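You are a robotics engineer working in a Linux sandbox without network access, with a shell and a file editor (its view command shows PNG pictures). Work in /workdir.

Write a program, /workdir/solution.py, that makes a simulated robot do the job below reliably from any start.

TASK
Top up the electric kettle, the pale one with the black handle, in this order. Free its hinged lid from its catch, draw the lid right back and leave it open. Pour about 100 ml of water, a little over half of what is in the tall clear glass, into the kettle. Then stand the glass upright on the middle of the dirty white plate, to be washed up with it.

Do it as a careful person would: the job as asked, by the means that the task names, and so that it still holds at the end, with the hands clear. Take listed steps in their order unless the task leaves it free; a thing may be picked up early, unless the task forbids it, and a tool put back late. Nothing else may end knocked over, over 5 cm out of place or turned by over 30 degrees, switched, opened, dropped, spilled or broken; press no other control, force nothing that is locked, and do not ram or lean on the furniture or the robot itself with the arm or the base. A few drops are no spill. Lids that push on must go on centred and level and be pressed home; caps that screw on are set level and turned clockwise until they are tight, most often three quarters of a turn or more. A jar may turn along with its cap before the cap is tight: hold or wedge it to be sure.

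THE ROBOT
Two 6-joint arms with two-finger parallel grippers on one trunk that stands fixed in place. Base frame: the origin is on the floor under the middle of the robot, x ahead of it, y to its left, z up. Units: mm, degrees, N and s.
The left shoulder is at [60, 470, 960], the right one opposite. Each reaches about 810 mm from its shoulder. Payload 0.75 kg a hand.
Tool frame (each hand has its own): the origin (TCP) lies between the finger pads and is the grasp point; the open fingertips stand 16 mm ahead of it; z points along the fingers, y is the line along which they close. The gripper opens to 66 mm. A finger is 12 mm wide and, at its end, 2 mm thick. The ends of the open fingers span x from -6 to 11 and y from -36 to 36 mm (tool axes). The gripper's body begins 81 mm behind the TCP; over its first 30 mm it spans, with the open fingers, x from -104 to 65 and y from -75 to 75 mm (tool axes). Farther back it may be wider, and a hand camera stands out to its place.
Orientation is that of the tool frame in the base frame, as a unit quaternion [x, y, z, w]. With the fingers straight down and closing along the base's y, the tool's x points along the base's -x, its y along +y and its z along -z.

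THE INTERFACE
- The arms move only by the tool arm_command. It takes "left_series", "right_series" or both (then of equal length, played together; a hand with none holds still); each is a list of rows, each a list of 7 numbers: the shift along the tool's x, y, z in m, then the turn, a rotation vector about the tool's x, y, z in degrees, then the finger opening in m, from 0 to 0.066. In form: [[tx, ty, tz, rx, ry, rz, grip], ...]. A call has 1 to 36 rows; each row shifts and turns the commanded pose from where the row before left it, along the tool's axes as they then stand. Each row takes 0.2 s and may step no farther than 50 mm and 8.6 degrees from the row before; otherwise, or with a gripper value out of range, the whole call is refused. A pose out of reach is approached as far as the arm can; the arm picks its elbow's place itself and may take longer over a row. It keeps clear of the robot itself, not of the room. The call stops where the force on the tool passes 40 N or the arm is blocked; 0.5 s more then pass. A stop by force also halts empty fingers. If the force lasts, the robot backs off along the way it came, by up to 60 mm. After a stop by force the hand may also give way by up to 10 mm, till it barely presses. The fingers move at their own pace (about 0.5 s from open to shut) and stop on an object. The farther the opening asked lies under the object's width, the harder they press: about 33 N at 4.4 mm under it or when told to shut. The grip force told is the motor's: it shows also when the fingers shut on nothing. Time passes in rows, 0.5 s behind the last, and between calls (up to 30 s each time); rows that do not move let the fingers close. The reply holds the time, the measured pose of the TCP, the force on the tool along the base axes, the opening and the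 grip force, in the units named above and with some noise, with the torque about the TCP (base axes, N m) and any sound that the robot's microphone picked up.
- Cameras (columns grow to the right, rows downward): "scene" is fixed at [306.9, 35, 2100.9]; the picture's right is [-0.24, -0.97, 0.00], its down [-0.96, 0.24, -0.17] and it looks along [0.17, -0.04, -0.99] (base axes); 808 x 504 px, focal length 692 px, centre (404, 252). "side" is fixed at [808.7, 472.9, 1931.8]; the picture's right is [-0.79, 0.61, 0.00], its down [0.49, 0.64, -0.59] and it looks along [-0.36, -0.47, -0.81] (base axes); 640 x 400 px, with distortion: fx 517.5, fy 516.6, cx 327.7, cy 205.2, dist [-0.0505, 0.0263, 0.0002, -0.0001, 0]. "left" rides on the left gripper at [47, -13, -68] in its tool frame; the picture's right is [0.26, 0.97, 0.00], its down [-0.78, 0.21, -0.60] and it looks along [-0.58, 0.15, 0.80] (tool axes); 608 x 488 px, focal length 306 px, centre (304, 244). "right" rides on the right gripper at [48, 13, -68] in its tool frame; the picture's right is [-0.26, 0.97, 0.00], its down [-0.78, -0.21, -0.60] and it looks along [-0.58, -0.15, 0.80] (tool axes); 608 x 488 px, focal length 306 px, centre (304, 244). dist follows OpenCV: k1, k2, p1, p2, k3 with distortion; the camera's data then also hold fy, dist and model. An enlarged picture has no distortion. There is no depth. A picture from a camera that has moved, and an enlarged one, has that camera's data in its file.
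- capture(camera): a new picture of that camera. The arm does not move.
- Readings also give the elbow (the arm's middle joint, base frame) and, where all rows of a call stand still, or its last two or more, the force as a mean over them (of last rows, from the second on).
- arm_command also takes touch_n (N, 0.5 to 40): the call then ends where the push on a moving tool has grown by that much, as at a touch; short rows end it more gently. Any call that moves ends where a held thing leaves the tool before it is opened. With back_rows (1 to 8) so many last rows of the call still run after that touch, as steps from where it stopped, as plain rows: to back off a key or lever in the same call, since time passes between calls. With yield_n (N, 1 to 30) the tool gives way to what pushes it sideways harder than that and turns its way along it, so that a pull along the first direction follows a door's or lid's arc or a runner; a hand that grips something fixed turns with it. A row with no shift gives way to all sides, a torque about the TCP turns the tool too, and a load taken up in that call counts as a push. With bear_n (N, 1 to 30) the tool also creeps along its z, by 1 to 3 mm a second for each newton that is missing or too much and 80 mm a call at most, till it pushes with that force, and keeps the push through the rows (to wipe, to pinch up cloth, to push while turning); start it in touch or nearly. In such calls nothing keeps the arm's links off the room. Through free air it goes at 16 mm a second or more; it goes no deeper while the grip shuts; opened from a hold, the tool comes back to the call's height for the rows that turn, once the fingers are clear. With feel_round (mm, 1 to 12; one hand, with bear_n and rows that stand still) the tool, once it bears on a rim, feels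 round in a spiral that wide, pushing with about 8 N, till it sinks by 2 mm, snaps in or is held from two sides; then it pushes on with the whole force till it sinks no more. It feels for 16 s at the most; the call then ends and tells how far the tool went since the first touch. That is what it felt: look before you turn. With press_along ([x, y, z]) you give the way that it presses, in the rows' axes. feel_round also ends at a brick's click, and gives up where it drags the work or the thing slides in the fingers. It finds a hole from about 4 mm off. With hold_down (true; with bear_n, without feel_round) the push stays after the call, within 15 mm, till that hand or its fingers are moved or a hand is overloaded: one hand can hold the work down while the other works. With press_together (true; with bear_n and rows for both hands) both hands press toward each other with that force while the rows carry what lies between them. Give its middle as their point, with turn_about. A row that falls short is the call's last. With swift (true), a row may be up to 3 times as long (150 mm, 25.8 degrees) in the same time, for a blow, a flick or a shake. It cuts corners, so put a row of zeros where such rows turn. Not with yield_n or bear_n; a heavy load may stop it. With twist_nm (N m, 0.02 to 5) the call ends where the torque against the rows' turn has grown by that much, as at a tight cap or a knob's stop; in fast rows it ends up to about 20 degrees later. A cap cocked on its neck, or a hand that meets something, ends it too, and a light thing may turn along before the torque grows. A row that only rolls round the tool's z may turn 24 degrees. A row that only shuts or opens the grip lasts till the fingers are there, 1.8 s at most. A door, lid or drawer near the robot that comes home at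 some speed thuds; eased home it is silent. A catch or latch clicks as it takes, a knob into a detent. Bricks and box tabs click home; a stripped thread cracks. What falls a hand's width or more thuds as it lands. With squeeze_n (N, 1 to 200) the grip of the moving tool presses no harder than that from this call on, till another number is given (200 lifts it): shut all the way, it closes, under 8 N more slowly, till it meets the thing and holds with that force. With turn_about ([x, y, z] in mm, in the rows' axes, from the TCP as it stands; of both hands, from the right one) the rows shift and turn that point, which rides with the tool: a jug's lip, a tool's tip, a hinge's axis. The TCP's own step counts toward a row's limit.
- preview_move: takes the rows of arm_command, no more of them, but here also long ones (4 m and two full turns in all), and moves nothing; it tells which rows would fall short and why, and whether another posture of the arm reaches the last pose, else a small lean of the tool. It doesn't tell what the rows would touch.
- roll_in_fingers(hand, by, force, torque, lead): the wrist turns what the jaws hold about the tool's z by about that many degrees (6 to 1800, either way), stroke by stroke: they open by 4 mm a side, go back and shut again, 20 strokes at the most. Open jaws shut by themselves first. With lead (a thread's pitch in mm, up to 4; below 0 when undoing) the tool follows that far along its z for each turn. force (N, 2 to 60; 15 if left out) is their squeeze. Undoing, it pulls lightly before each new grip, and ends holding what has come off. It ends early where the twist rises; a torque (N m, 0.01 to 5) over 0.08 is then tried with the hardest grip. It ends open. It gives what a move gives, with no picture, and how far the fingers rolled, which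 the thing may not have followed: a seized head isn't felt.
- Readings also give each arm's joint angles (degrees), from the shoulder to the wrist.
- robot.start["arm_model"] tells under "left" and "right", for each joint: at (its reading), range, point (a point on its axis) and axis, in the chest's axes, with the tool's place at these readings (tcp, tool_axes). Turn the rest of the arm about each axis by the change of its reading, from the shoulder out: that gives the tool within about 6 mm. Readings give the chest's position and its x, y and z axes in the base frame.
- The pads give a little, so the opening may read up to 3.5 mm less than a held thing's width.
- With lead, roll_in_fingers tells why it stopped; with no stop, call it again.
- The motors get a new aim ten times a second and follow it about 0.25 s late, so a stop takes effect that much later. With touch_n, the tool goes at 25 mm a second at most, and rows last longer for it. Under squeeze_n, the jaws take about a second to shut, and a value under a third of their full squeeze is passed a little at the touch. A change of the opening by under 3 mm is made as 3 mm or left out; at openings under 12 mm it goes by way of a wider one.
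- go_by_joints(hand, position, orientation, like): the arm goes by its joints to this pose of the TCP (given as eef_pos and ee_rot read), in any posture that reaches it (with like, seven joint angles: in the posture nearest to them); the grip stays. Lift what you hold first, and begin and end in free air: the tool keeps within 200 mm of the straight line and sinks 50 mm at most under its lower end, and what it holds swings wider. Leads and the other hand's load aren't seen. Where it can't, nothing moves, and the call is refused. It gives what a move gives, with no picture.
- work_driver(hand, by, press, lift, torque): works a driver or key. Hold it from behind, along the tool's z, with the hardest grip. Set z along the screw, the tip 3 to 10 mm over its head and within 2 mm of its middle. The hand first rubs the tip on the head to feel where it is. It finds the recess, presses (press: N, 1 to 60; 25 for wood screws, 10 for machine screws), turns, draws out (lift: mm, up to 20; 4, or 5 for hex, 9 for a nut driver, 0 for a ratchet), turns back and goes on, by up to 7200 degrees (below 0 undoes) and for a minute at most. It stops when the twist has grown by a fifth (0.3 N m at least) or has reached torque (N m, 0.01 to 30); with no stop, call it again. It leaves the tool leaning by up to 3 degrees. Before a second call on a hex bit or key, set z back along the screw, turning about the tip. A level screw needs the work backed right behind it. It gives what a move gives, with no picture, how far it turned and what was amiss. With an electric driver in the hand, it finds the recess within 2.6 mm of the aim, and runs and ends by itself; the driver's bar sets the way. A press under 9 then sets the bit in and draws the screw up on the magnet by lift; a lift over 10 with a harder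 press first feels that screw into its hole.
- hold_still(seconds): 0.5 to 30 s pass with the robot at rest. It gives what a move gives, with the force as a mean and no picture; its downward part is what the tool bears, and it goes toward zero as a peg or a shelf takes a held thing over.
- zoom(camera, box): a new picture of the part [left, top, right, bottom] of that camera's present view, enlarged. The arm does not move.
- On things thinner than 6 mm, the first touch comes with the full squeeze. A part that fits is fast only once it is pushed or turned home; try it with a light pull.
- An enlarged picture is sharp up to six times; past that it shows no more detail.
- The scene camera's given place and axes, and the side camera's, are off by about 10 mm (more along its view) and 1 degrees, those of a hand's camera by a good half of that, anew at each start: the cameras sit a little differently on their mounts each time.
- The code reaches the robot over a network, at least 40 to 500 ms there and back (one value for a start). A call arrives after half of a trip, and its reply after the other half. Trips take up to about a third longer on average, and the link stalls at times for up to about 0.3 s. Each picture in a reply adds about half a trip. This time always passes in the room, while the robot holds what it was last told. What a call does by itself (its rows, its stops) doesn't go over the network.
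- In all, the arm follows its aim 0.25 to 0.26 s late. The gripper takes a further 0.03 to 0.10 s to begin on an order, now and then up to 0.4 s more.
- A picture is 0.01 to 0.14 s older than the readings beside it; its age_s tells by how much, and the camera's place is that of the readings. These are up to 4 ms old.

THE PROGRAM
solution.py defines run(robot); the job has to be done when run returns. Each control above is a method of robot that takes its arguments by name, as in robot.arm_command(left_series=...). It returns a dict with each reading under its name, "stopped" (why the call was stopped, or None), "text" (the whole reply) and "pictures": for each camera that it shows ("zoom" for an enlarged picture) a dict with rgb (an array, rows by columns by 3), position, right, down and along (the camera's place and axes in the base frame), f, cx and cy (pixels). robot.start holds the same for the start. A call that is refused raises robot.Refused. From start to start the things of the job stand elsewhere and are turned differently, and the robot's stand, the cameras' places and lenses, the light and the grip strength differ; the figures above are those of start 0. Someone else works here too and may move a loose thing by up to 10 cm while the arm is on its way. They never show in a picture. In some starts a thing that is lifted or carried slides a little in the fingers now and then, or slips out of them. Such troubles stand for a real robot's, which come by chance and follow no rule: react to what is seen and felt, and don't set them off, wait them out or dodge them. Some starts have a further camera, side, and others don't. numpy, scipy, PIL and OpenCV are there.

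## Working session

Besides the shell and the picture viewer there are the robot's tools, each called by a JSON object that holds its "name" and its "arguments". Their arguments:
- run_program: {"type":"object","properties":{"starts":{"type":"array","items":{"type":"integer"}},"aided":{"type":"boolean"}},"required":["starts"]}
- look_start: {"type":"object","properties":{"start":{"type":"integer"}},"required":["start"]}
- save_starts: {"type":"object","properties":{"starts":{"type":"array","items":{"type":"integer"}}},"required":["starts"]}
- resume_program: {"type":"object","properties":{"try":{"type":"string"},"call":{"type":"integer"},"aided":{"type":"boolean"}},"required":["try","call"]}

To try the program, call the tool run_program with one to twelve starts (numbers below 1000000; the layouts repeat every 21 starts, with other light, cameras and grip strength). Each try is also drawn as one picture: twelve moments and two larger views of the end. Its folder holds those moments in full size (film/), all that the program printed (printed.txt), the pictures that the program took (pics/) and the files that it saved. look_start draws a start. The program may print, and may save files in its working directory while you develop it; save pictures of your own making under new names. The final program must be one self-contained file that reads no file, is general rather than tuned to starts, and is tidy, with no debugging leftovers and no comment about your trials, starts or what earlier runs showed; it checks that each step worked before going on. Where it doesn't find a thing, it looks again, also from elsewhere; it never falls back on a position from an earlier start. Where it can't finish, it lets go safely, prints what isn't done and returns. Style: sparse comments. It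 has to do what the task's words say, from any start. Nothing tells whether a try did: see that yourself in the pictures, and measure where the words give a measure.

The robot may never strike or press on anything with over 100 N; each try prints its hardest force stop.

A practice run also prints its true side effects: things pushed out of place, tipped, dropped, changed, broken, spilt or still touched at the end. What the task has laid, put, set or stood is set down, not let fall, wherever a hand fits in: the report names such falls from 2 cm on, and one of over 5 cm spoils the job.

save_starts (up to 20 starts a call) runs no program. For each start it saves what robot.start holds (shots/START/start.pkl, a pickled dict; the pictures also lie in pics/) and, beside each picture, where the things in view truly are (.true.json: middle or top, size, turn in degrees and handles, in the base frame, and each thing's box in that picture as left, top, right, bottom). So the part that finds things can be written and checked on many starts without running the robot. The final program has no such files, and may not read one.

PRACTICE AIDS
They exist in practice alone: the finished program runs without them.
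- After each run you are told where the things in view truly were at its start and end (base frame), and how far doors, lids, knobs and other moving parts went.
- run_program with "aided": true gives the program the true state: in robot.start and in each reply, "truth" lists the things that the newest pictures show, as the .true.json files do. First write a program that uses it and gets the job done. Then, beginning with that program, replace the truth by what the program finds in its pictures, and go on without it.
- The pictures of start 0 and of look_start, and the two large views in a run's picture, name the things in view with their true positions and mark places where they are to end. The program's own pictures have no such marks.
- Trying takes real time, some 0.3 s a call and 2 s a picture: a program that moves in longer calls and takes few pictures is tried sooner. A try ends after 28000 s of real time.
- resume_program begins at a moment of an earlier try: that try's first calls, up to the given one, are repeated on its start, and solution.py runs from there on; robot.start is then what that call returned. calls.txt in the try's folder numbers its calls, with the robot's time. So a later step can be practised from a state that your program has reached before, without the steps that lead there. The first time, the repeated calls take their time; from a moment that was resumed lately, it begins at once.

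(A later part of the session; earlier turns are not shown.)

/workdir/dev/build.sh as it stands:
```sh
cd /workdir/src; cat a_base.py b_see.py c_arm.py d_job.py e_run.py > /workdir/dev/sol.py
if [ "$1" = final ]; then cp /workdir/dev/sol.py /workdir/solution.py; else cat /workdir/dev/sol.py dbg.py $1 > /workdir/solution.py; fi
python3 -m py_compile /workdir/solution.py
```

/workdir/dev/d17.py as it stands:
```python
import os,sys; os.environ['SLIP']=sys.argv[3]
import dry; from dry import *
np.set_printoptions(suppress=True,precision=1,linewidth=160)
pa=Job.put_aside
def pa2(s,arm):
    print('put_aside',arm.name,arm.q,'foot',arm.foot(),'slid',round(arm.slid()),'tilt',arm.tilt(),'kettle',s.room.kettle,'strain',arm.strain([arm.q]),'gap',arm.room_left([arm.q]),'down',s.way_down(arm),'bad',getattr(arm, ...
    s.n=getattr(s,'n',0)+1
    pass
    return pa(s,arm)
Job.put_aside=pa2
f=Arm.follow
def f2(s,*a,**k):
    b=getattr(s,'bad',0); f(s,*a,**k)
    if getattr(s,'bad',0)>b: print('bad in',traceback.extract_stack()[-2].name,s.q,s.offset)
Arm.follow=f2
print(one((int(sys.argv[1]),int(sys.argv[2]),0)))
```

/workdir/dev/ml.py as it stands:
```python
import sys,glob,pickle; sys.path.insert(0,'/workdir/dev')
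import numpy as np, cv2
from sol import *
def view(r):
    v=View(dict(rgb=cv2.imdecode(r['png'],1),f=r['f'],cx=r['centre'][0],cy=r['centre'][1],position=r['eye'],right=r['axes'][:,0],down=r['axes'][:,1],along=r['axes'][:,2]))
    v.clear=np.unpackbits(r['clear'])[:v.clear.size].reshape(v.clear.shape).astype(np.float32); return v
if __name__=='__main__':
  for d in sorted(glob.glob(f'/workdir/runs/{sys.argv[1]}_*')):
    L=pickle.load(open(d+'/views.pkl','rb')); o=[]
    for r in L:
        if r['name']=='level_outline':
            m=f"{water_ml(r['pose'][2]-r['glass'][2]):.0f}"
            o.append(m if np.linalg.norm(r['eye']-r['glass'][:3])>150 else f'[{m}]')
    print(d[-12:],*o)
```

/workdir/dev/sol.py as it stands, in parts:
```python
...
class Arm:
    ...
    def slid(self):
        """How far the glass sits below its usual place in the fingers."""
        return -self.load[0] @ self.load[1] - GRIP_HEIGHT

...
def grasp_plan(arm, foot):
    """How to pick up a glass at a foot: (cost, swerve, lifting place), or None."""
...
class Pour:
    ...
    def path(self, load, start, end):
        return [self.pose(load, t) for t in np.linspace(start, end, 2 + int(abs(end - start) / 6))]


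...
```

```bash
cd /workdir; diff -u src_v40/e_run.py src/e_run.py; diff -u src_v40/d_job.py src/d_job.py; diff -u src_v40/c_arm.py src/c_arm.py
```

```text
--- src_v40/e_run.py	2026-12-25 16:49:30.564551744 +0000
+++ src/e_run.py	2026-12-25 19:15:57.542854233 +0000
@@ -200,7 +200,7 @@
         R = arm.R
         axis = R @ arm.load[1]
         lean = unit(np.cross(UP, axis)) * np.degrees(np.arccos(axis[2].clip(-1, 1)))
-        pose = fit_held_glass(view, np.r_[arm.p + R @ arm.load[0], lean], arm.p, R[:, 1])
+        pose = fit_held_glass(view, np.r_[arm.foot(), lean], arm.p, R[:, 1])
         if sharpness(view, held_outline, pose) > 0.08:
             arm.load = R.T @ (pose[:3] - arm.p), R.T @ spin(pose[3:]) @ UP
             if water:
@@ -465,13 +465,38 @@
 
     # ---- all steps
 
+    def way_down(self, arm):
+        """Where the counter right below the held glass is free: that place and the hand's swerve, else None."""
+        if arm.load is None or arm.lost:
+            return None
+        foot, swerve = xyz(*arm.foot()[:2], COUNTER), arm.swerve(*arm.goal)
+        if not -10 < foot[0] - self.room.front() < 255 or self.room.glass_gap(foot[None])[0] < 5:
+            return None
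+        path = [holding(arm, arm.load, place, swerve) for place in np.linspace(arm.foot(), foot, 12)]
+        qs = arm.trace([arm.goal] + path, arm.q)
+        clear = qs is not None and arm.room_left(qs, ('load', 'counter', 'plate')).min() > 5
+        return (foot, swerve) if clear and stances(arm, foot, arm.load, [swerve]) else None
+
+    def put_aside(self, arm):
+        """Stand the glass at a free spot, or right below where it has slid far or cannot be carried there."""
+        way = self.way_down(arm)
+        if not (arm.slid() > 45 and way and grasp_plan(arm, way[0])):
+            try:
+                return self.set_down(arm, self.free_spot(arm))
+            except Trouble:
+                if not self.way_down(arm):
+                    raise
+        foot, swerve = self.way_down(arm)
+        arm.follow([holding(arm, arm.load, foot + min(arm.foot()[2] - COUNTER, 10) * UP, swerve)], 10, 3)
+        self.lower(arm, foot, swerve)
+
     def let_go(self):
         """Stand the glass somewhere free, and take both hands away."""
         for arm in self.arms:
             if arm.lost:
                 arm.regain()
         if self.holder():
-            self.set_down(self.holder(), self.free_spot(self.holder()))
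+            self.put_aside(self.holder())
         for arm in self.arms:
             arm.back_off()
         self.park(*self.arms)
--- src_v40/d_job.py	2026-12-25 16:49:30.564691859 +0000
+++ src/d_job.py	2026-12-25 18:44:23.215050437 +0000
@@ -71,10 +71,10 @@
     return arm.upright(p, load[1], swerve)
 
 
-def stances(arm, foot, load=GRIP_LOAD):
+def stances(arm, foot, load=GRIP_LOAD, swerves=(0, 18, -18, 30, -30)):
     """Ways to stand the hand round a glass at a foot, best first: (cost, swerve)."""
     ways = []
-    for swerve in (0, 18, -18, 30, -30):
+    for swerve in swerves:
         stations = (115, 20), (85, 8), (60, 0), (30, 0), (0, 0), (0, 30), (0, 60)
         qs = arm.trace([holding(arm, load, foot + UP * up, swerve, back) for back, up in stations])
         if qs is not None and np.abs(qs[:, 3]).max() < 150 and qs[:, 2].min() > 47:
@@ -156,19 +156,22 @@
 
 
 def carry_path(arm, goal):
-    """Poses that take the held glass, upright, to a tool pose."""
+    """Poses that take the held glass, upright, to a tool pose; where it hangs low it is raised first."""
     def state(p, R):
-        return np.r_[p, wrapped(bearing(R[:, 2]) - bearing(p - arm.shoulder))]
+        return np.r_[p, arm.swerve(p, R)]
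 
     def drawn_back(s, height, back, swerve):
         return np.r_[s[:2] - back * unit(s[:2] - arm.shoulder[:2]), max(s[2], height), s[3] * swerve]
 
     def states(way):
-        marks = [start] + way + [end]
+        marks = lift + [start] + way + [end]
         return np.concatenate([np.linspace(a, b, 2 + int(np.abs((b - a) * [1, 1, 1, 7]).max() / 14))[:-1]
                                for a, b in zip(marks, marks[1:])] + [[end]])
 
     start, end, roll = state(*arm.goal), state(*goal), arm.usual(*goal)[3]
+    low, lift = COUNTER + 50 - arm.foot()[2], []
+    if low > 25:
+        lift, start = [start], start + [0, 0, low, 0]
     ways = [[]]
     for height, back, swerve in itertools.product((0, 1090, 1150, 1230, 1330), (0, 70, 140, 210, 280), (1, 0)):
         a, b = (drawn_back(s, height, back, swerve) for s in (start, end))
@@ -178,7 +181,8 @@
             for s, back in ((start, 60), (start, 300), (end, 300), (end, 60))] for _ in range(1500)]
     for choice, wanted, whip in ((ways, 30, 18), (odd[:400], 25, 18), (ways + odd, 14, 32)):
         for way in sorted(map(states, choice), key=len):
-            poses = [arm.upright(s[:3], arm.load[1], s[3]) for s in way]
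+            axes = unit(np.linspace(arm.goal[1].T @ UP, arm.load[1], len(way)))
+            poses = [arm.upright(s[:3], axis, s[3]) for s, axis in zip(way, axes)]
             qs = arm.trace(poses, arm.q)
             if qs is None or abs(qs[-1, 3] - roll) > 60 or np.abs(np.diff(qs[:, 3])).max() > whip:
                 continue
--- src_v40/c_arm.py	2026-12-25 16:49:30.563928623 +0000
+++ src/c_arm.py	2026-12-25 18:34:07.300456611 +0000
@@ -197,6 +197,9 @@
     def tilt(self):
         return float(np.degrees(np.arccos((self.R @ self.load[1])[2].clip(-1, 1))))
 
+    def foot(self):
+        return self.p + self.R @ self.load[0]
+
     def slid(self):
         """How far the glass sits below its usual place in the fingers."""
         return -self.load[0] @ self.load[1] - GRIP_HEIGHT
@@ -441,6 +444,9 @@
         """The pose at p that sets an axis of the tool upright, the fingers swerving from straight out."""
         return p, erect(axis, bearing(p - self.shoulder) + swerve)
 
+    def swerve(self, p, R):
+        return wrapped(bearing(R[:, 2]) - bearing(p - self.shoulder))
+
     def viewpoints(self, target, distance, dip):
         """Free postures, best first, whose camera has a clear view down at a target, below the fingertips."""
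         yaws = bearing(target - self.shoulder) + np.array([0, -20, 20, -40, 40])
```

```bash
cd /workdir/dev; sed -i "s/^    pass$/    w=s.way_down(arm); print('  grasp_plan',w and grasp_plan(arm,w[0]), w and stances(arm,w[0]))/" d17.py; timeout 300 python3 d17.py 2 6 0.15 2>&1 | cut -c1-400 | head
```

```text
put_aside left [  2.3  10.6  76.5 -67.1  45.8  71.9] foot [ 618.3  362.8 1081.1] slid 62 tilt 2.2598147447456474 kettle [ 520.4  263.9  914.4    0.     0.  -141.    84.2] strain [0.8] gap [27.8] down (array([618.3, 362.8, 910. ]), np.float64(-29.531621011194403)) bad 0 front 425.0 swerve -29.531621011194403
  grasp_plan (np.float64(6.704148665871051), -30, array([618.3, 362.8, 910. ])) [(np.float64(6.704148665871051), -30)]
(2, 6, '', 'the left hand cannot get at the glass', ['<35>', '<20>', '[the glass slides in the fingers]', 'LETGO', 'downl', '[the left hand cannot get at the glass]', 'LETGO', '[the left hand cannot get at the glass]', 'LETGO', '[the left hand cannot get at the glass]', 'LETGO', '[the left hand cannot get at the glass]', 'LETGO', '[the left hand cannot get at the glass]', 'LETGO', '[the left hand 
```

```bash
cd /workdir; python3 - <<'E'
import sys; sys.path.insert(0,'/workdir/dev'); from ed import *
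sub('e_run.py', """        if not (arm.slid() > 45 and way and grasp_plan(arm, way[0])):
""", """        regrip = way and arm.slid() > 45 and grasp_plan(arm, way[0])
        if not regrip or regrip[0] > 5:
""")
E
sh dev/build.sh /workdir/dev/x_slide.py; cd dev; timeout 280 python3 d17.py 2 6 0.15 2>&1 | cut -c1-400 | head; (timeout 280 python3 dry.py 1 0 1 2>&1 | tail -5)
```

```text
put_aside left [  2.3  10.6  76.5 -67.1  45.8  71.9] foot [ 618.3  362.8 1081.1] slid 62 tilt 2.2598147447456474 kettle [ 520.4  263.9  914.4    0.     0.  -141.    84.2] strain [0.8] gap [27.8] down (array([618.3, 362.8, 910. ]), np.float64(-29.531621011194403)) bad 0 front 425.0 swerve -29.531621011194403
  grasp_plan (np.float64(6.704148665871051), -30, array([618.3, 362.8, 910. ])) [(np.float64(6.704148665871051), -30)]
put_aside left [  7.4  40.5  52.  -75.7  79.2  89.6] foot [654.5 352.8 988.2] slid 29 tilt 0.1464106682981034 kettle [ 520.4  263.9  914.4    0.     0.  -141.    84.2] strain [1.] gap [44.9] down None bad 0 front 425.0 swerve -61.18400051886792
  grasp_plan None None
(2, 6, '', None, ['<35>', '<20>', '[the glass slides in the fingers]', 'LETGO', 'downl', '<20>', '[the glass slides in the fingers]', 'LETGO', 'downl', 'downl', 'downr'], 46.2548987865448, [0, 0])
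21 runs 0 failed 0 with trouble
```

{"name": "run_program", "arguments": {"starts": [1129,1108,1094,1101], "aided": true}}

```text
start 1129: the program ran to its end; ended at 763 s after 319 calls; force stops 0; side effects: none; picture: runs/043_start1129/film.png
truly, at the start (base frame, mm): kettle lid middle [369.0, 92.0, 1109.0], turned to -0.0 degrees (shut 0.0, open 82.0); tall glass middle [532.0, -69.0, 985.0], turned -117.0 degrees; electric kettle middle [361.0, 65.0, 1008.0], turned -105.0 degrees; plate top [430.0, -320.0, 916.0], turned -90.0 degrees; dinner plate middle [430.0, -320.0, 922.0], turned -90.0 degrees; dish brush middle [560.0, -505.0, 930.0], turned -82.0 degrees; dial middle [570.0, 620.0, 958.0], turned to 0.0 degrees (shut 0.0, open 355.0); kitchen timer middle [570.0, 620.0, 927.0], turned -65.0 degrees; fork middle [625.0, -505.0, 921.0], turned -87.0 degrees; cutlery drawer middle [489.0, -418.0, 774.0], slid to 0.0 (shut 0.0, open 420.0)
truly, at the end (base frame, mm): kettle lid middle [356.0, 43.0, 1166.0], turned to 81.7 degrees (shut 0.0, open 82.0); tall glass middle [429.0, -323.0, 991.0], turned -136.0 degrees; electric kettle middle [360.0, 64.0, 1008.0], turned -104.0 degrees; plate top [430.0, -320.0, 916.0], turned -90.0 degrees; dinner plate middle [430.0, -320.0, 922.0], turned -90.0 degrees; dish brush middle [560.0, -505.0, 930.0], turned -82.0 degrees; dial middle [570.0, 620.0, 958.0], turned to 0.0 degrees (shut 0.0, open 355.0); kitchen timer middle [570.0, 620.0, 927.0], turned -65.0 degrees; fork middle [625.0, -505.0, 921.0], turned -87.0 degrees
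truly, parts that move: kettle lid turns from 0 (shut) to 82 (open) degrees: -0 at the start, -0 to 82 on the way, 81.7 at the end; dial turns from 0 (shut) to 355 (open) degrees: 0 at the start, 0 to 0 on the way, 0 at the end; cutlery drawer slides from 0 (shut) to 420 (open) mm: 0 at the start, 0 to 0 on the way, 0 at the end; kettle switch turns from 0 (shut) to 14 (open) degrees: -0 at the start, -0 to -0 on the way, 0 at the end
swing_lid:l grasp:r TROUBLE the glass has slid to its rim grasp:r! grasp:r set_down:r grasp:l 177ml tip:l 74ml(t78.6 m66) 74ml(t78.6 m66) [slide 54] set_down:l grasp:r set_down:r

start 1108: the program ran to its end; ended at 622 s after 326 calls; force stops 0; side effects: none; picture: runs/043_start1108/film.png
truly, at the start (base frame, mm): kettle lid middle [369.0, 92.0, 1109.0], turned to -0.0 degrees (shut 0.0, open 82.0); tall glass middle [532.0, -69.0, 985.0], turned -117.0 degrees; electric kettle middle [361.0, 65.0, 1008.0], turned -105.0 degrees; plate top [430.0, -320.0, 916.0], turned -90.0 degrees; dinner plate middle [430.0, -320.0, 922.0], turned -90.0 degrees; dish brush middle [560.0, -505.0, 930.0], turned -82.0 degrees; dial middle [570.0, 620.0, 958.0], turned to 0.0 degrees (shut 0.0, open 355.0); kitchen timer middle [570.0, 620.0, 927.0], turned -65.0 degrees; fork middle [625.0, -505.0, 921.0], turned -87.0 degrees; cutlery drawer middle [489.0, -418.0, 774.0], slid to 0.0 (shut 0.0, open 420.0)
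truly, at the end (base frame, mm): kettle lid middle [352.0, 46.0, 1166.0], turned to 81.9 degrees (shut 0.0, open 82.0); tall glass middle [425.0, -320.0, 991.0], turned -169.0 degrees; electric kettle middle [358.0, 66.0, 1008.0], turned -107.0 degrees; plate top [430.0, -320.0, 916.0], turned -90.0 degrees; dinner plate middle [430.0, -320.0, 922.0], turned -90.0 degrees; dish brush middle [560.0, -505.0, 930.0], turned -82.0 degrees; dial middle [570.0, 620.0, 958.0], turned to 0.0 degrees (shut 0.0, open 355.0); kitchen timer middle [570.0, 620.0, 927.0], turned -65.0 degrees; fork middle [625.0, -505.0, 921.0], turned -87.0 degrees
truly, parts that move: kettle lid turns from 0 (shut) to 82 (open) degrees: -0 at the start, -0 to 82 on the way, 81.9 at the end; dial turns from 0 (shut) to 355 (open) degrees: 0 at the start, 0 to 0 on the way, 0 at the end; cutlery drawer slides from 0 (shut) to 420 (open) mm: 0 at the start, 0 to 0 on the way, 0 at the end; kettle switch turns from 0 (shut) to 14 (open) degrees: -0 at the start, -0 to -0 on the way, 0 at the end
swing_lid:l grasp:r set_down:r grasp:l! grasp:l 177ml tip:l 76ml(t78.0 m71) 76ml(t78.0 m71) [slide 70] TROUBLE the glass has slid to its rim grasp:l set_down:l grasp:r [slide 70] TROUBLE the glass has slid to its rim grasp:r set_down:r

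start 1094: the program ran to its end; ended at 476 s after 236 calls; force stops 0; side effects: none; picture: runs/043_start1094/film.png
truly, at the start (base frame, mm): kettle lid middle [524.0, 277.0, 1109.0], turned to -0.0 degrees (shut 0.0, open 82.0); tall glass middle [577.0, -19.0, 985.0], turned 53.0 degrees; electric kettle middle [501.0, 260.0, 1008.0], turned -141.0 degrees; plate top [530.0, -270.0, 916.0], turned -90.0 degrees; kettle switch middle [422.0, 321.0, 932.0], turned to -0.0 degrees (shut 0.0, open 14.0); dinner plate middle [530.0, -270.0, 922.0], turned -90.0 degrees; dish brush middle [660.0, -455.0, 930.0], turned -82.0 degrees
truly, at the end (base frame, mm): kettle lid middle [489.0, 245.0, 1166.0], turned to 81.9 degrees (shut 0.0, open 82.0); tall glass middle [529.0, -272.0, 991.0], turned -1.0 degrees; electric kettle middle [505.0, 259.0, 1008.0], turned -141.0 degrees; plate top [530.0, -270.0, 916.0], turned -90.0 degrees; kettle switch middle [426.0, 319.0, 932.0], turned to 0.0 degrees (shut 0.0, open 14.0); dinner plate middle [530.0, -270.0, 922.0], turned -90.0 degrees; dish brush middle [660.0, -455.0, 930.0], turned -82.0 degrees
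truly, parts that move: kettle lid turns from 0 (shut) to 82 (open) degrees: -0 at the start, -0 to 82 on the way, 81.9 at the end; kettle switch turns from 0 (shut) to 14 (open) degrees: -0 at the start, -0 to -0 on the way, 0 at the end; dial turns from 0 (shut) to 355 (open) degrees: 0 at the start, 0 to 0 on the way, 0 at the end
swing_lid:l grasp:l 177ml tip:l 85ml(t78.0 m71) 85ml(t78.0 m71) set_down:l grasp:r set_down:r

start 1101: the program ran to its end; ended at 544 s after 306 calls; force stops 0; side effects: none; picture: runs/043_start1101/film.png
truly, at the start (base frame, mm): kettle lid middle [604.0, 325.0, 1109.0], turned to -0.0 degrees (shut 0.0, open 82.0); tall glass middle [536.0, 29.0, 985.0], turned 172.0 degrees; electric kettle middle [606.0, 353.0, 1008.0], turned 86.0 degrees; plate top [480.0, -220.0, 916.0], turned -90.0 degrees; dinner plate middle [480.0, -220.0, 922.0], turned -90.0 degrees; dish brush middle [610.0, -405.0, 930.0], turned -82.0 degrees; fork middle [675.0, -405.0, 921.0], turned -87.0 degrees
truly, at the end (base frame, mm): kettle lid middle [607.0, 374.0, 1166.0], turned to 82.0 degrees (shut 0.0, open 82.0); tall glass middle [479.0, -223.0, 991.0], turned -166.0 degrees; electric kettle middle [606.0, 352.0, 1008.0], turned 86.0 degrees; plate top [480.0, -220.0, 916.0], turned -90.0 degrees; dish brush middle [610.0, -405.0, 930.0], turned -82.0 degrees; dinner plate middle [480.0, -220.0, 922.0], turned -90.0 degrees
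truly, parts that move: kettle lid turns from 0 (shut) to 82 (open) degrees: -0 at the start, -0 to 82 on the way, 82 at the end; kettle switch turns from 0 (shut) to 14 (open) degrees: -0 at the start, -0 to -0 on the way, 0 at the end; dial turns from 0 (shut) to 355 (open) degrees: 0 at the start, 0 to 0 on the way, 0 at the end
swing_lid:l grasp:l 177ml [slide 80] TROUBLE the glass has slid to its rim grasp:l [slide 35] TROUBLE the glass slides in the fingers grasp:l tip:l 73ml(t78.2 m69) 73ml(t78.2 m69) set_down:l grasp:r set_down:r
```

```bash
cd /workdir; python3 dev/ml.py 043 2>&1 | tail -8; sh dev/build.sh final; awk 'length>120' solution.py | wc -l; wc -l solution.py; python3 -m pyflakes solution.py 2>&1 | head; cp -r src src_v43
```

```text
43_start1094 177 176 [85] 86 84
43_start1101 177 177 174 175 [73] 78 76
43_start1108 175 178 172 177 [76] 81 78 79 79
43_start1129 178 177 177 176 175 [74] 73 73
0
1777 solution.py
python3.13: No module named pyflakes
```

View /workdir/runs/043_start1129/film.png

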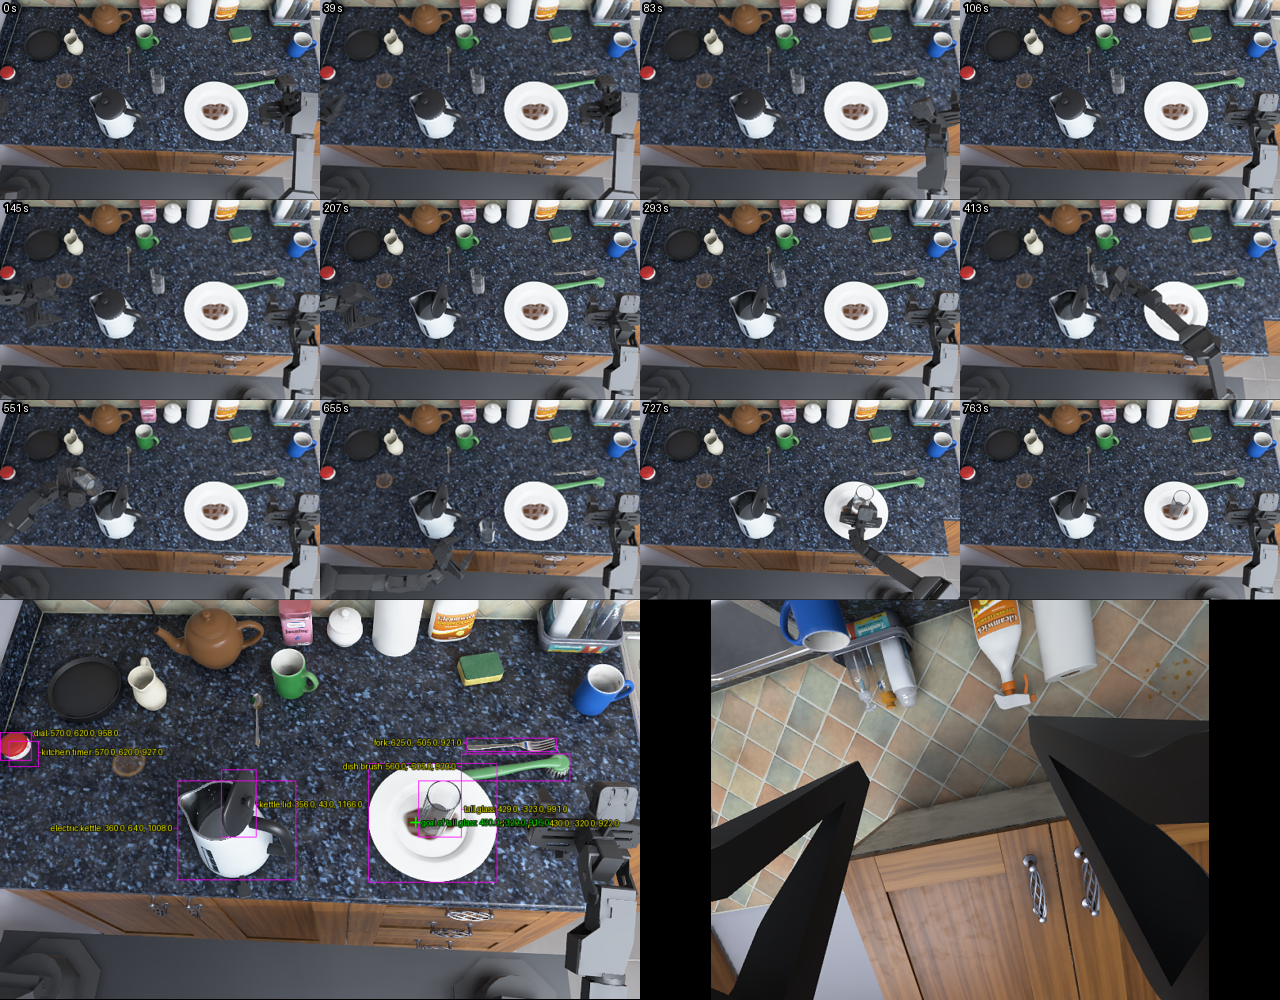

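```bash
cd /workdir; sed -n 1,330p solution.py
```

```text
"""Top up the kettle: open its lid, pour in 100 ml from the glass, stand the glass on the plate.

Units are mm and degrees. A thing's pose is a row: place of its foot (3), rotation vector (3)
and, for the kettle, the angle of its lid. A tool pose is (TCP, axes).
"""
import contextlib
import functools
import itertools

import cv2
import numpy as np
from scipy import ndimage as ndi
from scipy.optimize import least_squares
from scipy.spatial.transform import Rotation as Rot

COUNTER = 910.0
SIDE_WALL = 640.0
WIDE = 66.0
POUR_ML = 100.0
CLINGING_ML = 6.0   # stays in the tipped glass beyond what its shape holds
SIDE_LEVEL = 2.6    # the water's level reads that much lower in the hand than from above
UP = np.array([0.0, 0.0, 1.0])
RNG = np.random.default_rng(0)


class Trouble(Exception):
    """A step did not work."""


class Short(Trouble):
    """An arm fell short of a pose without meeting anything."""


def unit(v):
    return v / np.maximum(np.linalg.norm(v, axis=-1, keepdims=True), 1e-9)


def xyz(x, y, z):
    return np.stack(np.broadcast_arrays(x, y, z), -1).astype(float)


def spin(degrees):
    return Rot.from_rotvec(np.array(degrees, float), degrees=True).as_matrix()


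def turn_of(R):
    return Rot.from_matrix(R).as_rotvec(degrees=True)


def rz(degrees):
    c, s = np.cos(np.radians(degrees)), np.sin(np.radians(degrees))
    return np.array([[c, -s, 0], [s, c, 0], [0, 0, 1]])


def ry(degrees):
    c, s = np.cos(np.radians(degrees)), np.sin(np.radians(degrees))
    return np.array([[c, 0, s], [0, 1, 0], [-s, 0, c]])


def aim(yaw, pitch, roll=0.0):
    """Tool axes with the fingers toward yaw and pitched down; unrolled, the camera is underneath."""
    return rz(yaw) @ ry(90 + pitch) @ rz(roll)


def bearing(v):
    return np.degrees(np.arctan2(v[1], v[0]))


def wrapped(degrees):
    return (degrees + 180) % 360 - 180


def erect(axis, yaw):
    """Tool axes with the fingers toward yaw that set a given axis of the tool upright."""
    return aim(yaw, np.degrees(np.arcsin(-axis[2])), bearing([-axis[0], axis[1]]))


def apart(a, b):
    return float(np.hypot(a[0] - b[0], a[1] - b[1]))


# ---------------------------------------------------------------- shapes of the things

# Kettle: x toward the handle, z up from the foot.
RIM = 196.0
LID_OPEN = 82.0
HINGE = np.array([58.5, 0, 199])
KNOB = np.array([-15.5, 0, 222.2])
HANDLE = xyz([64, 85, 100, 121, 123, 125, 101, 80], 0, [178, 178, 178, 164, 110, 65, 46, 40])
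GLASS_TOP, GLASS_FLOOR, GLASS_WALL = 150.0, 13.0, 2.3
GRIP_HEIGHT, GRIP_PITCH = 68.0, 14.0
PLATE_FLOOR = 6.0


def kettle_radius(z):
    return 79 - 0.1145 * (z - 20)


def glass_radius(z):
    return 30 + 0.01 * z


def water_ml(level=GLASS_TOP, tilt=0.0):
    """What the glass holds up to a level, or at most at a tilt."""
    z = np.linspace(GLASS_FLOOR, level, 200)
    r = glass_radius(z) - GLASS_WALL
    c = ((r[-1] - (GLASS_TOP - z) / np.tan(np.radians(max(tilt, 1e-3)))) / r).clip(-1, 1) if tilt else -1
    return float(np.mean(r ** 2 * (np.arccos(c) - c * np.sqrt(1 - c * c))) * (level - GLASS_FLOOR) / 1000)


def kept_at(tilt):
    return water_ml(tilt=tilt) + CLINGING_ML


def tilt_keeping(ml):
    tilts = np.arange(90, 20, -0.5)
    return float(np.interp(ml, [kept_at(t) for t in tilts], tilts))


def swing(points, angle):
    """Points (1 or M, ..., 3) of the shut lid, with the lid opened by each of M angles."""
    a = np.radians(angle).reshape((-1,) + (1,) * (points.ndim - 2))
    u, v, w = np.moveaxis(points - HINGE, -1, 0)
    return HINGE + xyz(u * np.cos(a) + w * np.sin(a), v, w * np.cos(a) - u * np.sin(a))


# ---------------------------------------------------------------- matching outlines in pictures

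K = 6   # points to a stroke of an outline


class View:
    """A picture with the place and axes of its camera."""

    def __init__(self, picture):
        self.rgb = np.asarray(picture['rgb'])[..., :3]
        self.f = picture['f']
        self.centre = np.array([picture['cx'], picture['cy']])
        self.eye = np.array(picture['position'], float)
        self.axes = np.array([picture[k] for k in ('right', 'down', 'along')], float).T
        self.clear = np.ones(self.rgb.shape[:2], np.float32)
        self.blurs = {}

    def pixels(self, d):
        return d[..., :2] / np.maximum(d[..., 2:], 5) * self.f + self.centre

    def project(self, points):
        return self.pixels((points - self.eye) @ self.axes)

    def on_counter(self, pose, height):
        """A pose slid to the counter along the line of sight to a height in the thing."""
        sight = pose[:3] + height * UP - self.eye
        return np.r_[pose[:3] + sight * (COUNTER - pose[2]) / sight[2], pose[3:]]

    def hide(self, points):
        cv2.fillConvexPoly(self.clear, cv2.convexHull(self.project(points).astype(np.int32)), 0)

    def blurred(self, sigma):
        if sigma not in self.blurs:
            self.blurs[sigma] = np.log(cv2.GaussianBlur(self.rgb.astype(np.float32), (0, 0), sigma) + 15)
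        return self.blurs[sigma]

    def plain(self):
        rough = cv2.GaussianBlur(np.abs((self.blurred(1) - self.blurred(3)).mean(-1)), (0, 0), 2)
        return 1 / (1 + (rough / 0.025) ** 2)

    def grain(self):
        """The direction of edges however faint, as vectors at twice the angle of their normals."""
        gx, gy = (cv2.Sobel(self.blurred(0.8), cv2.CV_32F, *order, scale=1 / 8) for order in ((1, 0), (0, 1)))
        parts = cv2.GaussianBlur(np.stack([gx * gx - gy * gy, 2 * gx * gy, gx * gx + gy * gy], -1).mean(2), (0, 0), 1)
        return parts[..., :2] / (parts[..., 2:] + 4e-6)

    def scales(self, pose, mm):
        """Blurs from that many mm at the thing down to a pixel."""
        first = max(1.5, mm * self.f / np.linalg.norm(pose[:3] + 100 * UP - self.eye))
        return [round(s, 1) for s in np.geomspace(first, 1, 2 + int(np.log2(first)))]

    def across(self, uv, sigma):
        """Mean log colours left of, on and right of each stroke."""
        t = unit(uv[..., -1:, :] - uv[..., :1, :])
        n = np.stack([-t[..., 1], t[..., 0]], -1) * (1.3 * sigma + 0.3)
        return [np.einsum('mgkc->mgc', sample(self.blurred(sigma), uv + s * n)) / K for s in (-1, 0, 1)]

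    def edge_strength(self, uv, sigma):
        """How well each stroke lies on a step or a thin line, from 0 to 1; hidden ones count as plain."""
        a, b, c = self.across(uv, sigma)
        e = np.sqrt(np.einsum('mgc->mg', (a - c) ** 2 + 0.6 * (a + c - 2 * b) ** 2) / 3)
        shown = sample(self.clear, uv[:, :, K // 2], cv2.BORDER_CONSTANT)
        return shown * e / (e + 0.15) + 0.3 * (1 - shown)

    def shade(self, x, points, sigma):
        return sample(self.blurred(sigma), self.project(x[:, None, :3] + points)).mean(1)


def sample(image, uv, border=cv2.BORDER_REPLICATE):
    grid = (uv.reshape(len(uv), -1, 2) - 0.5).astype(np.float32)
    return cv2.remap(image, grid, None, cv2.INTER_LINEAR, borderMode=border).reshape(uv.shape[:-1] + image.shape[2:])


def steps(a, b, strokes):
    return a + (b - a) * (np.arange(strokes * K).reshape(strokes, K) + 0.5) / (strokes * K)


def ring(r, z, strokes, half=np.pi):
    t = steps(-half, half, strokes)
    return xyz(r * np.cos(t), r * np.sin(t), z)


def flanks(eye, radius, low, high, strokes):
    """The two side edges of an upright cone, seen from each eye."""
    cos = radius(eye[:, 2]) / np.hypot(eye[:, 0], eye[:, 1]).clip(1e-6)
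    t = np.arctan2(eye[:, 1], eye[:, 0])[:, None] + np.arccos(cos.clip(-1, 1))[:, None] * [-1, 1]
    t, z = t[:, :, None, None], steps(low, high, strokes)
    sides = xyz(radius(z) * np.cos(t), radius(z) * np.sin(t), z)
    return sides.reshape(len(eye), -1, K, 3), (np.abs(cos) < 1)[:, None]


def facing(eye, strokes, rise=0.115):
    mid = strokes[..., K // 2, :]
    return ((unit(mid * [1, 1, 0]) + rise * UP) * (eye[:, None] - mid)).sum(-1) > 0


def gather(eye, *parts):
    strokes = [np.broadcast_to(s, (len(eye),) + s.shape[-3:]) for s, _ in parts]
    weights = [np.broadcast_to(w, s.shape[:2]) for s, (_, w) in zip(strokes, parts)]
    return np.concatenate(strokes, 1), np.concatenate(weights, 1).astype(float)


def glass_outline(eye, x):
    floor, foot = ring(29.7, 14.2, 16), ring(28.8, 1, 12)
    return gather(eye, flanks(eye, glass_radius, 15, 148, 9), (ring(30.7, 149.2, 16), 1),
                  (floor, 1.5 * facing(eye, floor)), (foot, 0.4 * facing(eye, foot)))


def held_outline(eye, x):
    """From close by, the inner wall shows too above the water."""
    return gather(eye, glass_outline(eye, x), flanks(eye, lambda z: glass_radius(z) - GLASS_WALL, 95, 140, 3))


def plate_outline(eye, x):
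    return gather(eye, (ring(134, 24, 36), 1))


def body_outline(eye, x):
    base = ring(78.2, 18, 10)
    return gather(eye, flanks(eye, kettle_radius, 25, 165, 3), (base, facing(eye, base)), (ring(58, 194, 10), 1))


def spouted(strokes):
    grow = 1 + 0.336 * (1 - np.abs(np.arctan2(strokes[..., 1], -strokes[..., 0])) / 0.59).clip(0) ** 1.8
    return strokes * xyz(grow, grow, 1)


def past_body(eye, strokes):
    mid = strokes[..., K // 2, :]
    p = mid[:, :, None] + unit(eye[:, None] - mid)[:, :, None] * np.array([[10], [30], [60], [100], [150]])
    return ~((np.hypot(p[..., 0], p[..., 1]) < kettle_radius(p[..., 2]) - 2) & (p[..., 2] < RIM - 1)).any(-1)


def lid_outline(eye, x):
    lid, shut = x[:, 6], x[:, 6:7] < 8
    eye = swing(eye[:, None], -lid)[:, 0]
    edge, front = ring(58, 199.6, 14, 2.39), xyz(-42.5, steps(-35, 35, 4), 198.5)
    to_eye = unit(eye - KNOB)
    wide = unit(np.cross(UP, to_eye))
    tall = np.cross(to_eye, wide) * np.sqrt(4.2 ** 2 + (11.2 ** 2 - 4.2 ** 2) * to_eye[:, 2:] ** 2)
    t = steps(0, 2 * np.pi, 8)[..., None]
    knob = KNOB + 11.2 * wide[:, None, None] * np.cos(t) + tall[:, None, None] * np.sin(t)
    return gather(eye, (swing(edge[None], lid), ~shut | ~facing(eye, edge, -0.3)), (swing(front[None], lid), 1),
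                  (swing(knob, lid), 0.7 * (eye[:, 2:] > 190)))


def kettle_outline(eye, x):
    base, band, rim = ring(78.2, 18, 20), spouted(ring(58.3, 192.4, 24)), spouted(ring(58.4, RIM, 24))
    run = np.diff(HANDLE, axis=0)
    bar = HANDLE[:-1, None] + run[:, None] * steps(0, 1, 1)[..., None]
    out = 11 * unit(np.cross(run, eye[:, None] - HANDLE[1:]))[:, :, None]
    bar = np.concatenate([bar + out, bar - out], 1)
    return gather(
        eye, flanks(eye, kettle_radius, 25, 165, 6), (base, facing(eye, base)), (band, facing(eye, band)),
        (rim, np.where(rim[:, K // 2, 0] < -44, 1, 0.6 * (x[:, 6:7] >= 8)) * ~facing(eye, rim, -0.3)),
        lid_outline(eye, x), (bar, past_body(eye, bar)))


def body_shade(view, x, sigma):
    d = view.eye - x[:, :3]
    t, z = np.arctan2(d[:, 1:2], d[:, :1]) + np.tile([-0.9, -0.3, 0.3, 0.9], 2), np.repeat([70, 140], 4)
    return view.shade(x, xyz(kettle_radius(z) * np.cos(t), kettle_radius(z) * np.sin(t), z), sigma)


def kettle_colours(view, x, sigma):
    """A pale body under a dark top."""
    dark = view.shade(x, ring(35, 198, 2).reshape(-1, 3), sigma)
    return 0.3 * (body_shade(view, x, sigma).min(1) - dark.max(1)).clip(-0.5, 0.7)


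def dark_parts(view, x, sigma):
    """Lid and handle are dark and plain, unlike the speckled counter."""
    R = spin(x[:, 3:6])
    bar = np.broadcast_to((HANDLE[1:6] + HANDLE[2:7]) / 2, (len(x), 5, 3))
    shown = past_body(np.einsum('mji,mj->mi', R, view.eye - x[:, :3]), np.repeat(bar[:, :, None], K, 2))
    points = np.concatenate([swing(ring(30, 203, 1), x[:, 6]), bar], 1)
    uv = view.project(x[:, None, :3] + points @ R.transpose(0, 2, 1))
    darker = body_shade(view, x, sigma).mean(1)[:, None] - sample(view.blurred(sigma), uv).mean(-1)
    fit = (2 * darker - 0.8).clip(0, 1) * (0.3 + 0.7 * sample(view.plain, uv)) - 0.4
    return 0.15 * (fit * sample(view.clear, uv, cv2.BORDER_CONSTANT) * np.c_[np.ones((len(x), K)), shown]).mean(1)


def plate_colours(view, x, sigma):
    """A white dish with a stain, on the dark counter."""
    rings = ring(105, 18, 4), ring(160, 0, 4), ring(20, 6, 4)
    white, around, stain = (view.shade(x, points.reshape(-1, 3), sigma) for points in rings)
    return 0.3 * (white.min(1) - around.max(1)).clip(-0.5, 0.7) + 0.2 * (white.min(1) - stain[:, 2]).clip(0, 0.3)


def far_rim(eye, x):
    return gather(eye, (ring(30.7, 149.2, 24, 1.9) @ rz(bearing(-eye[0])).T, 1))


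def rim_grain(view, x, sigma):
    """The glass's rim is faint among bright highlights, but the picture's grain runs along it."""
    uv, _ = drawn(view, far_rim, x)
    u, v = np.moveaxis(unit(uv[..., -1:, :] - uv[..., :1, :]), -1, 0)
    along = (sample(view.grain, uv, cv2.BORDER_CONSTANT) * np.stack([v * v - u * u, -2 * u * v], -1)).sum(-1)
    return 0.18 * (along.clip(0) ** 6).mean((1, 2))


def drawn(view, outline, x):
```

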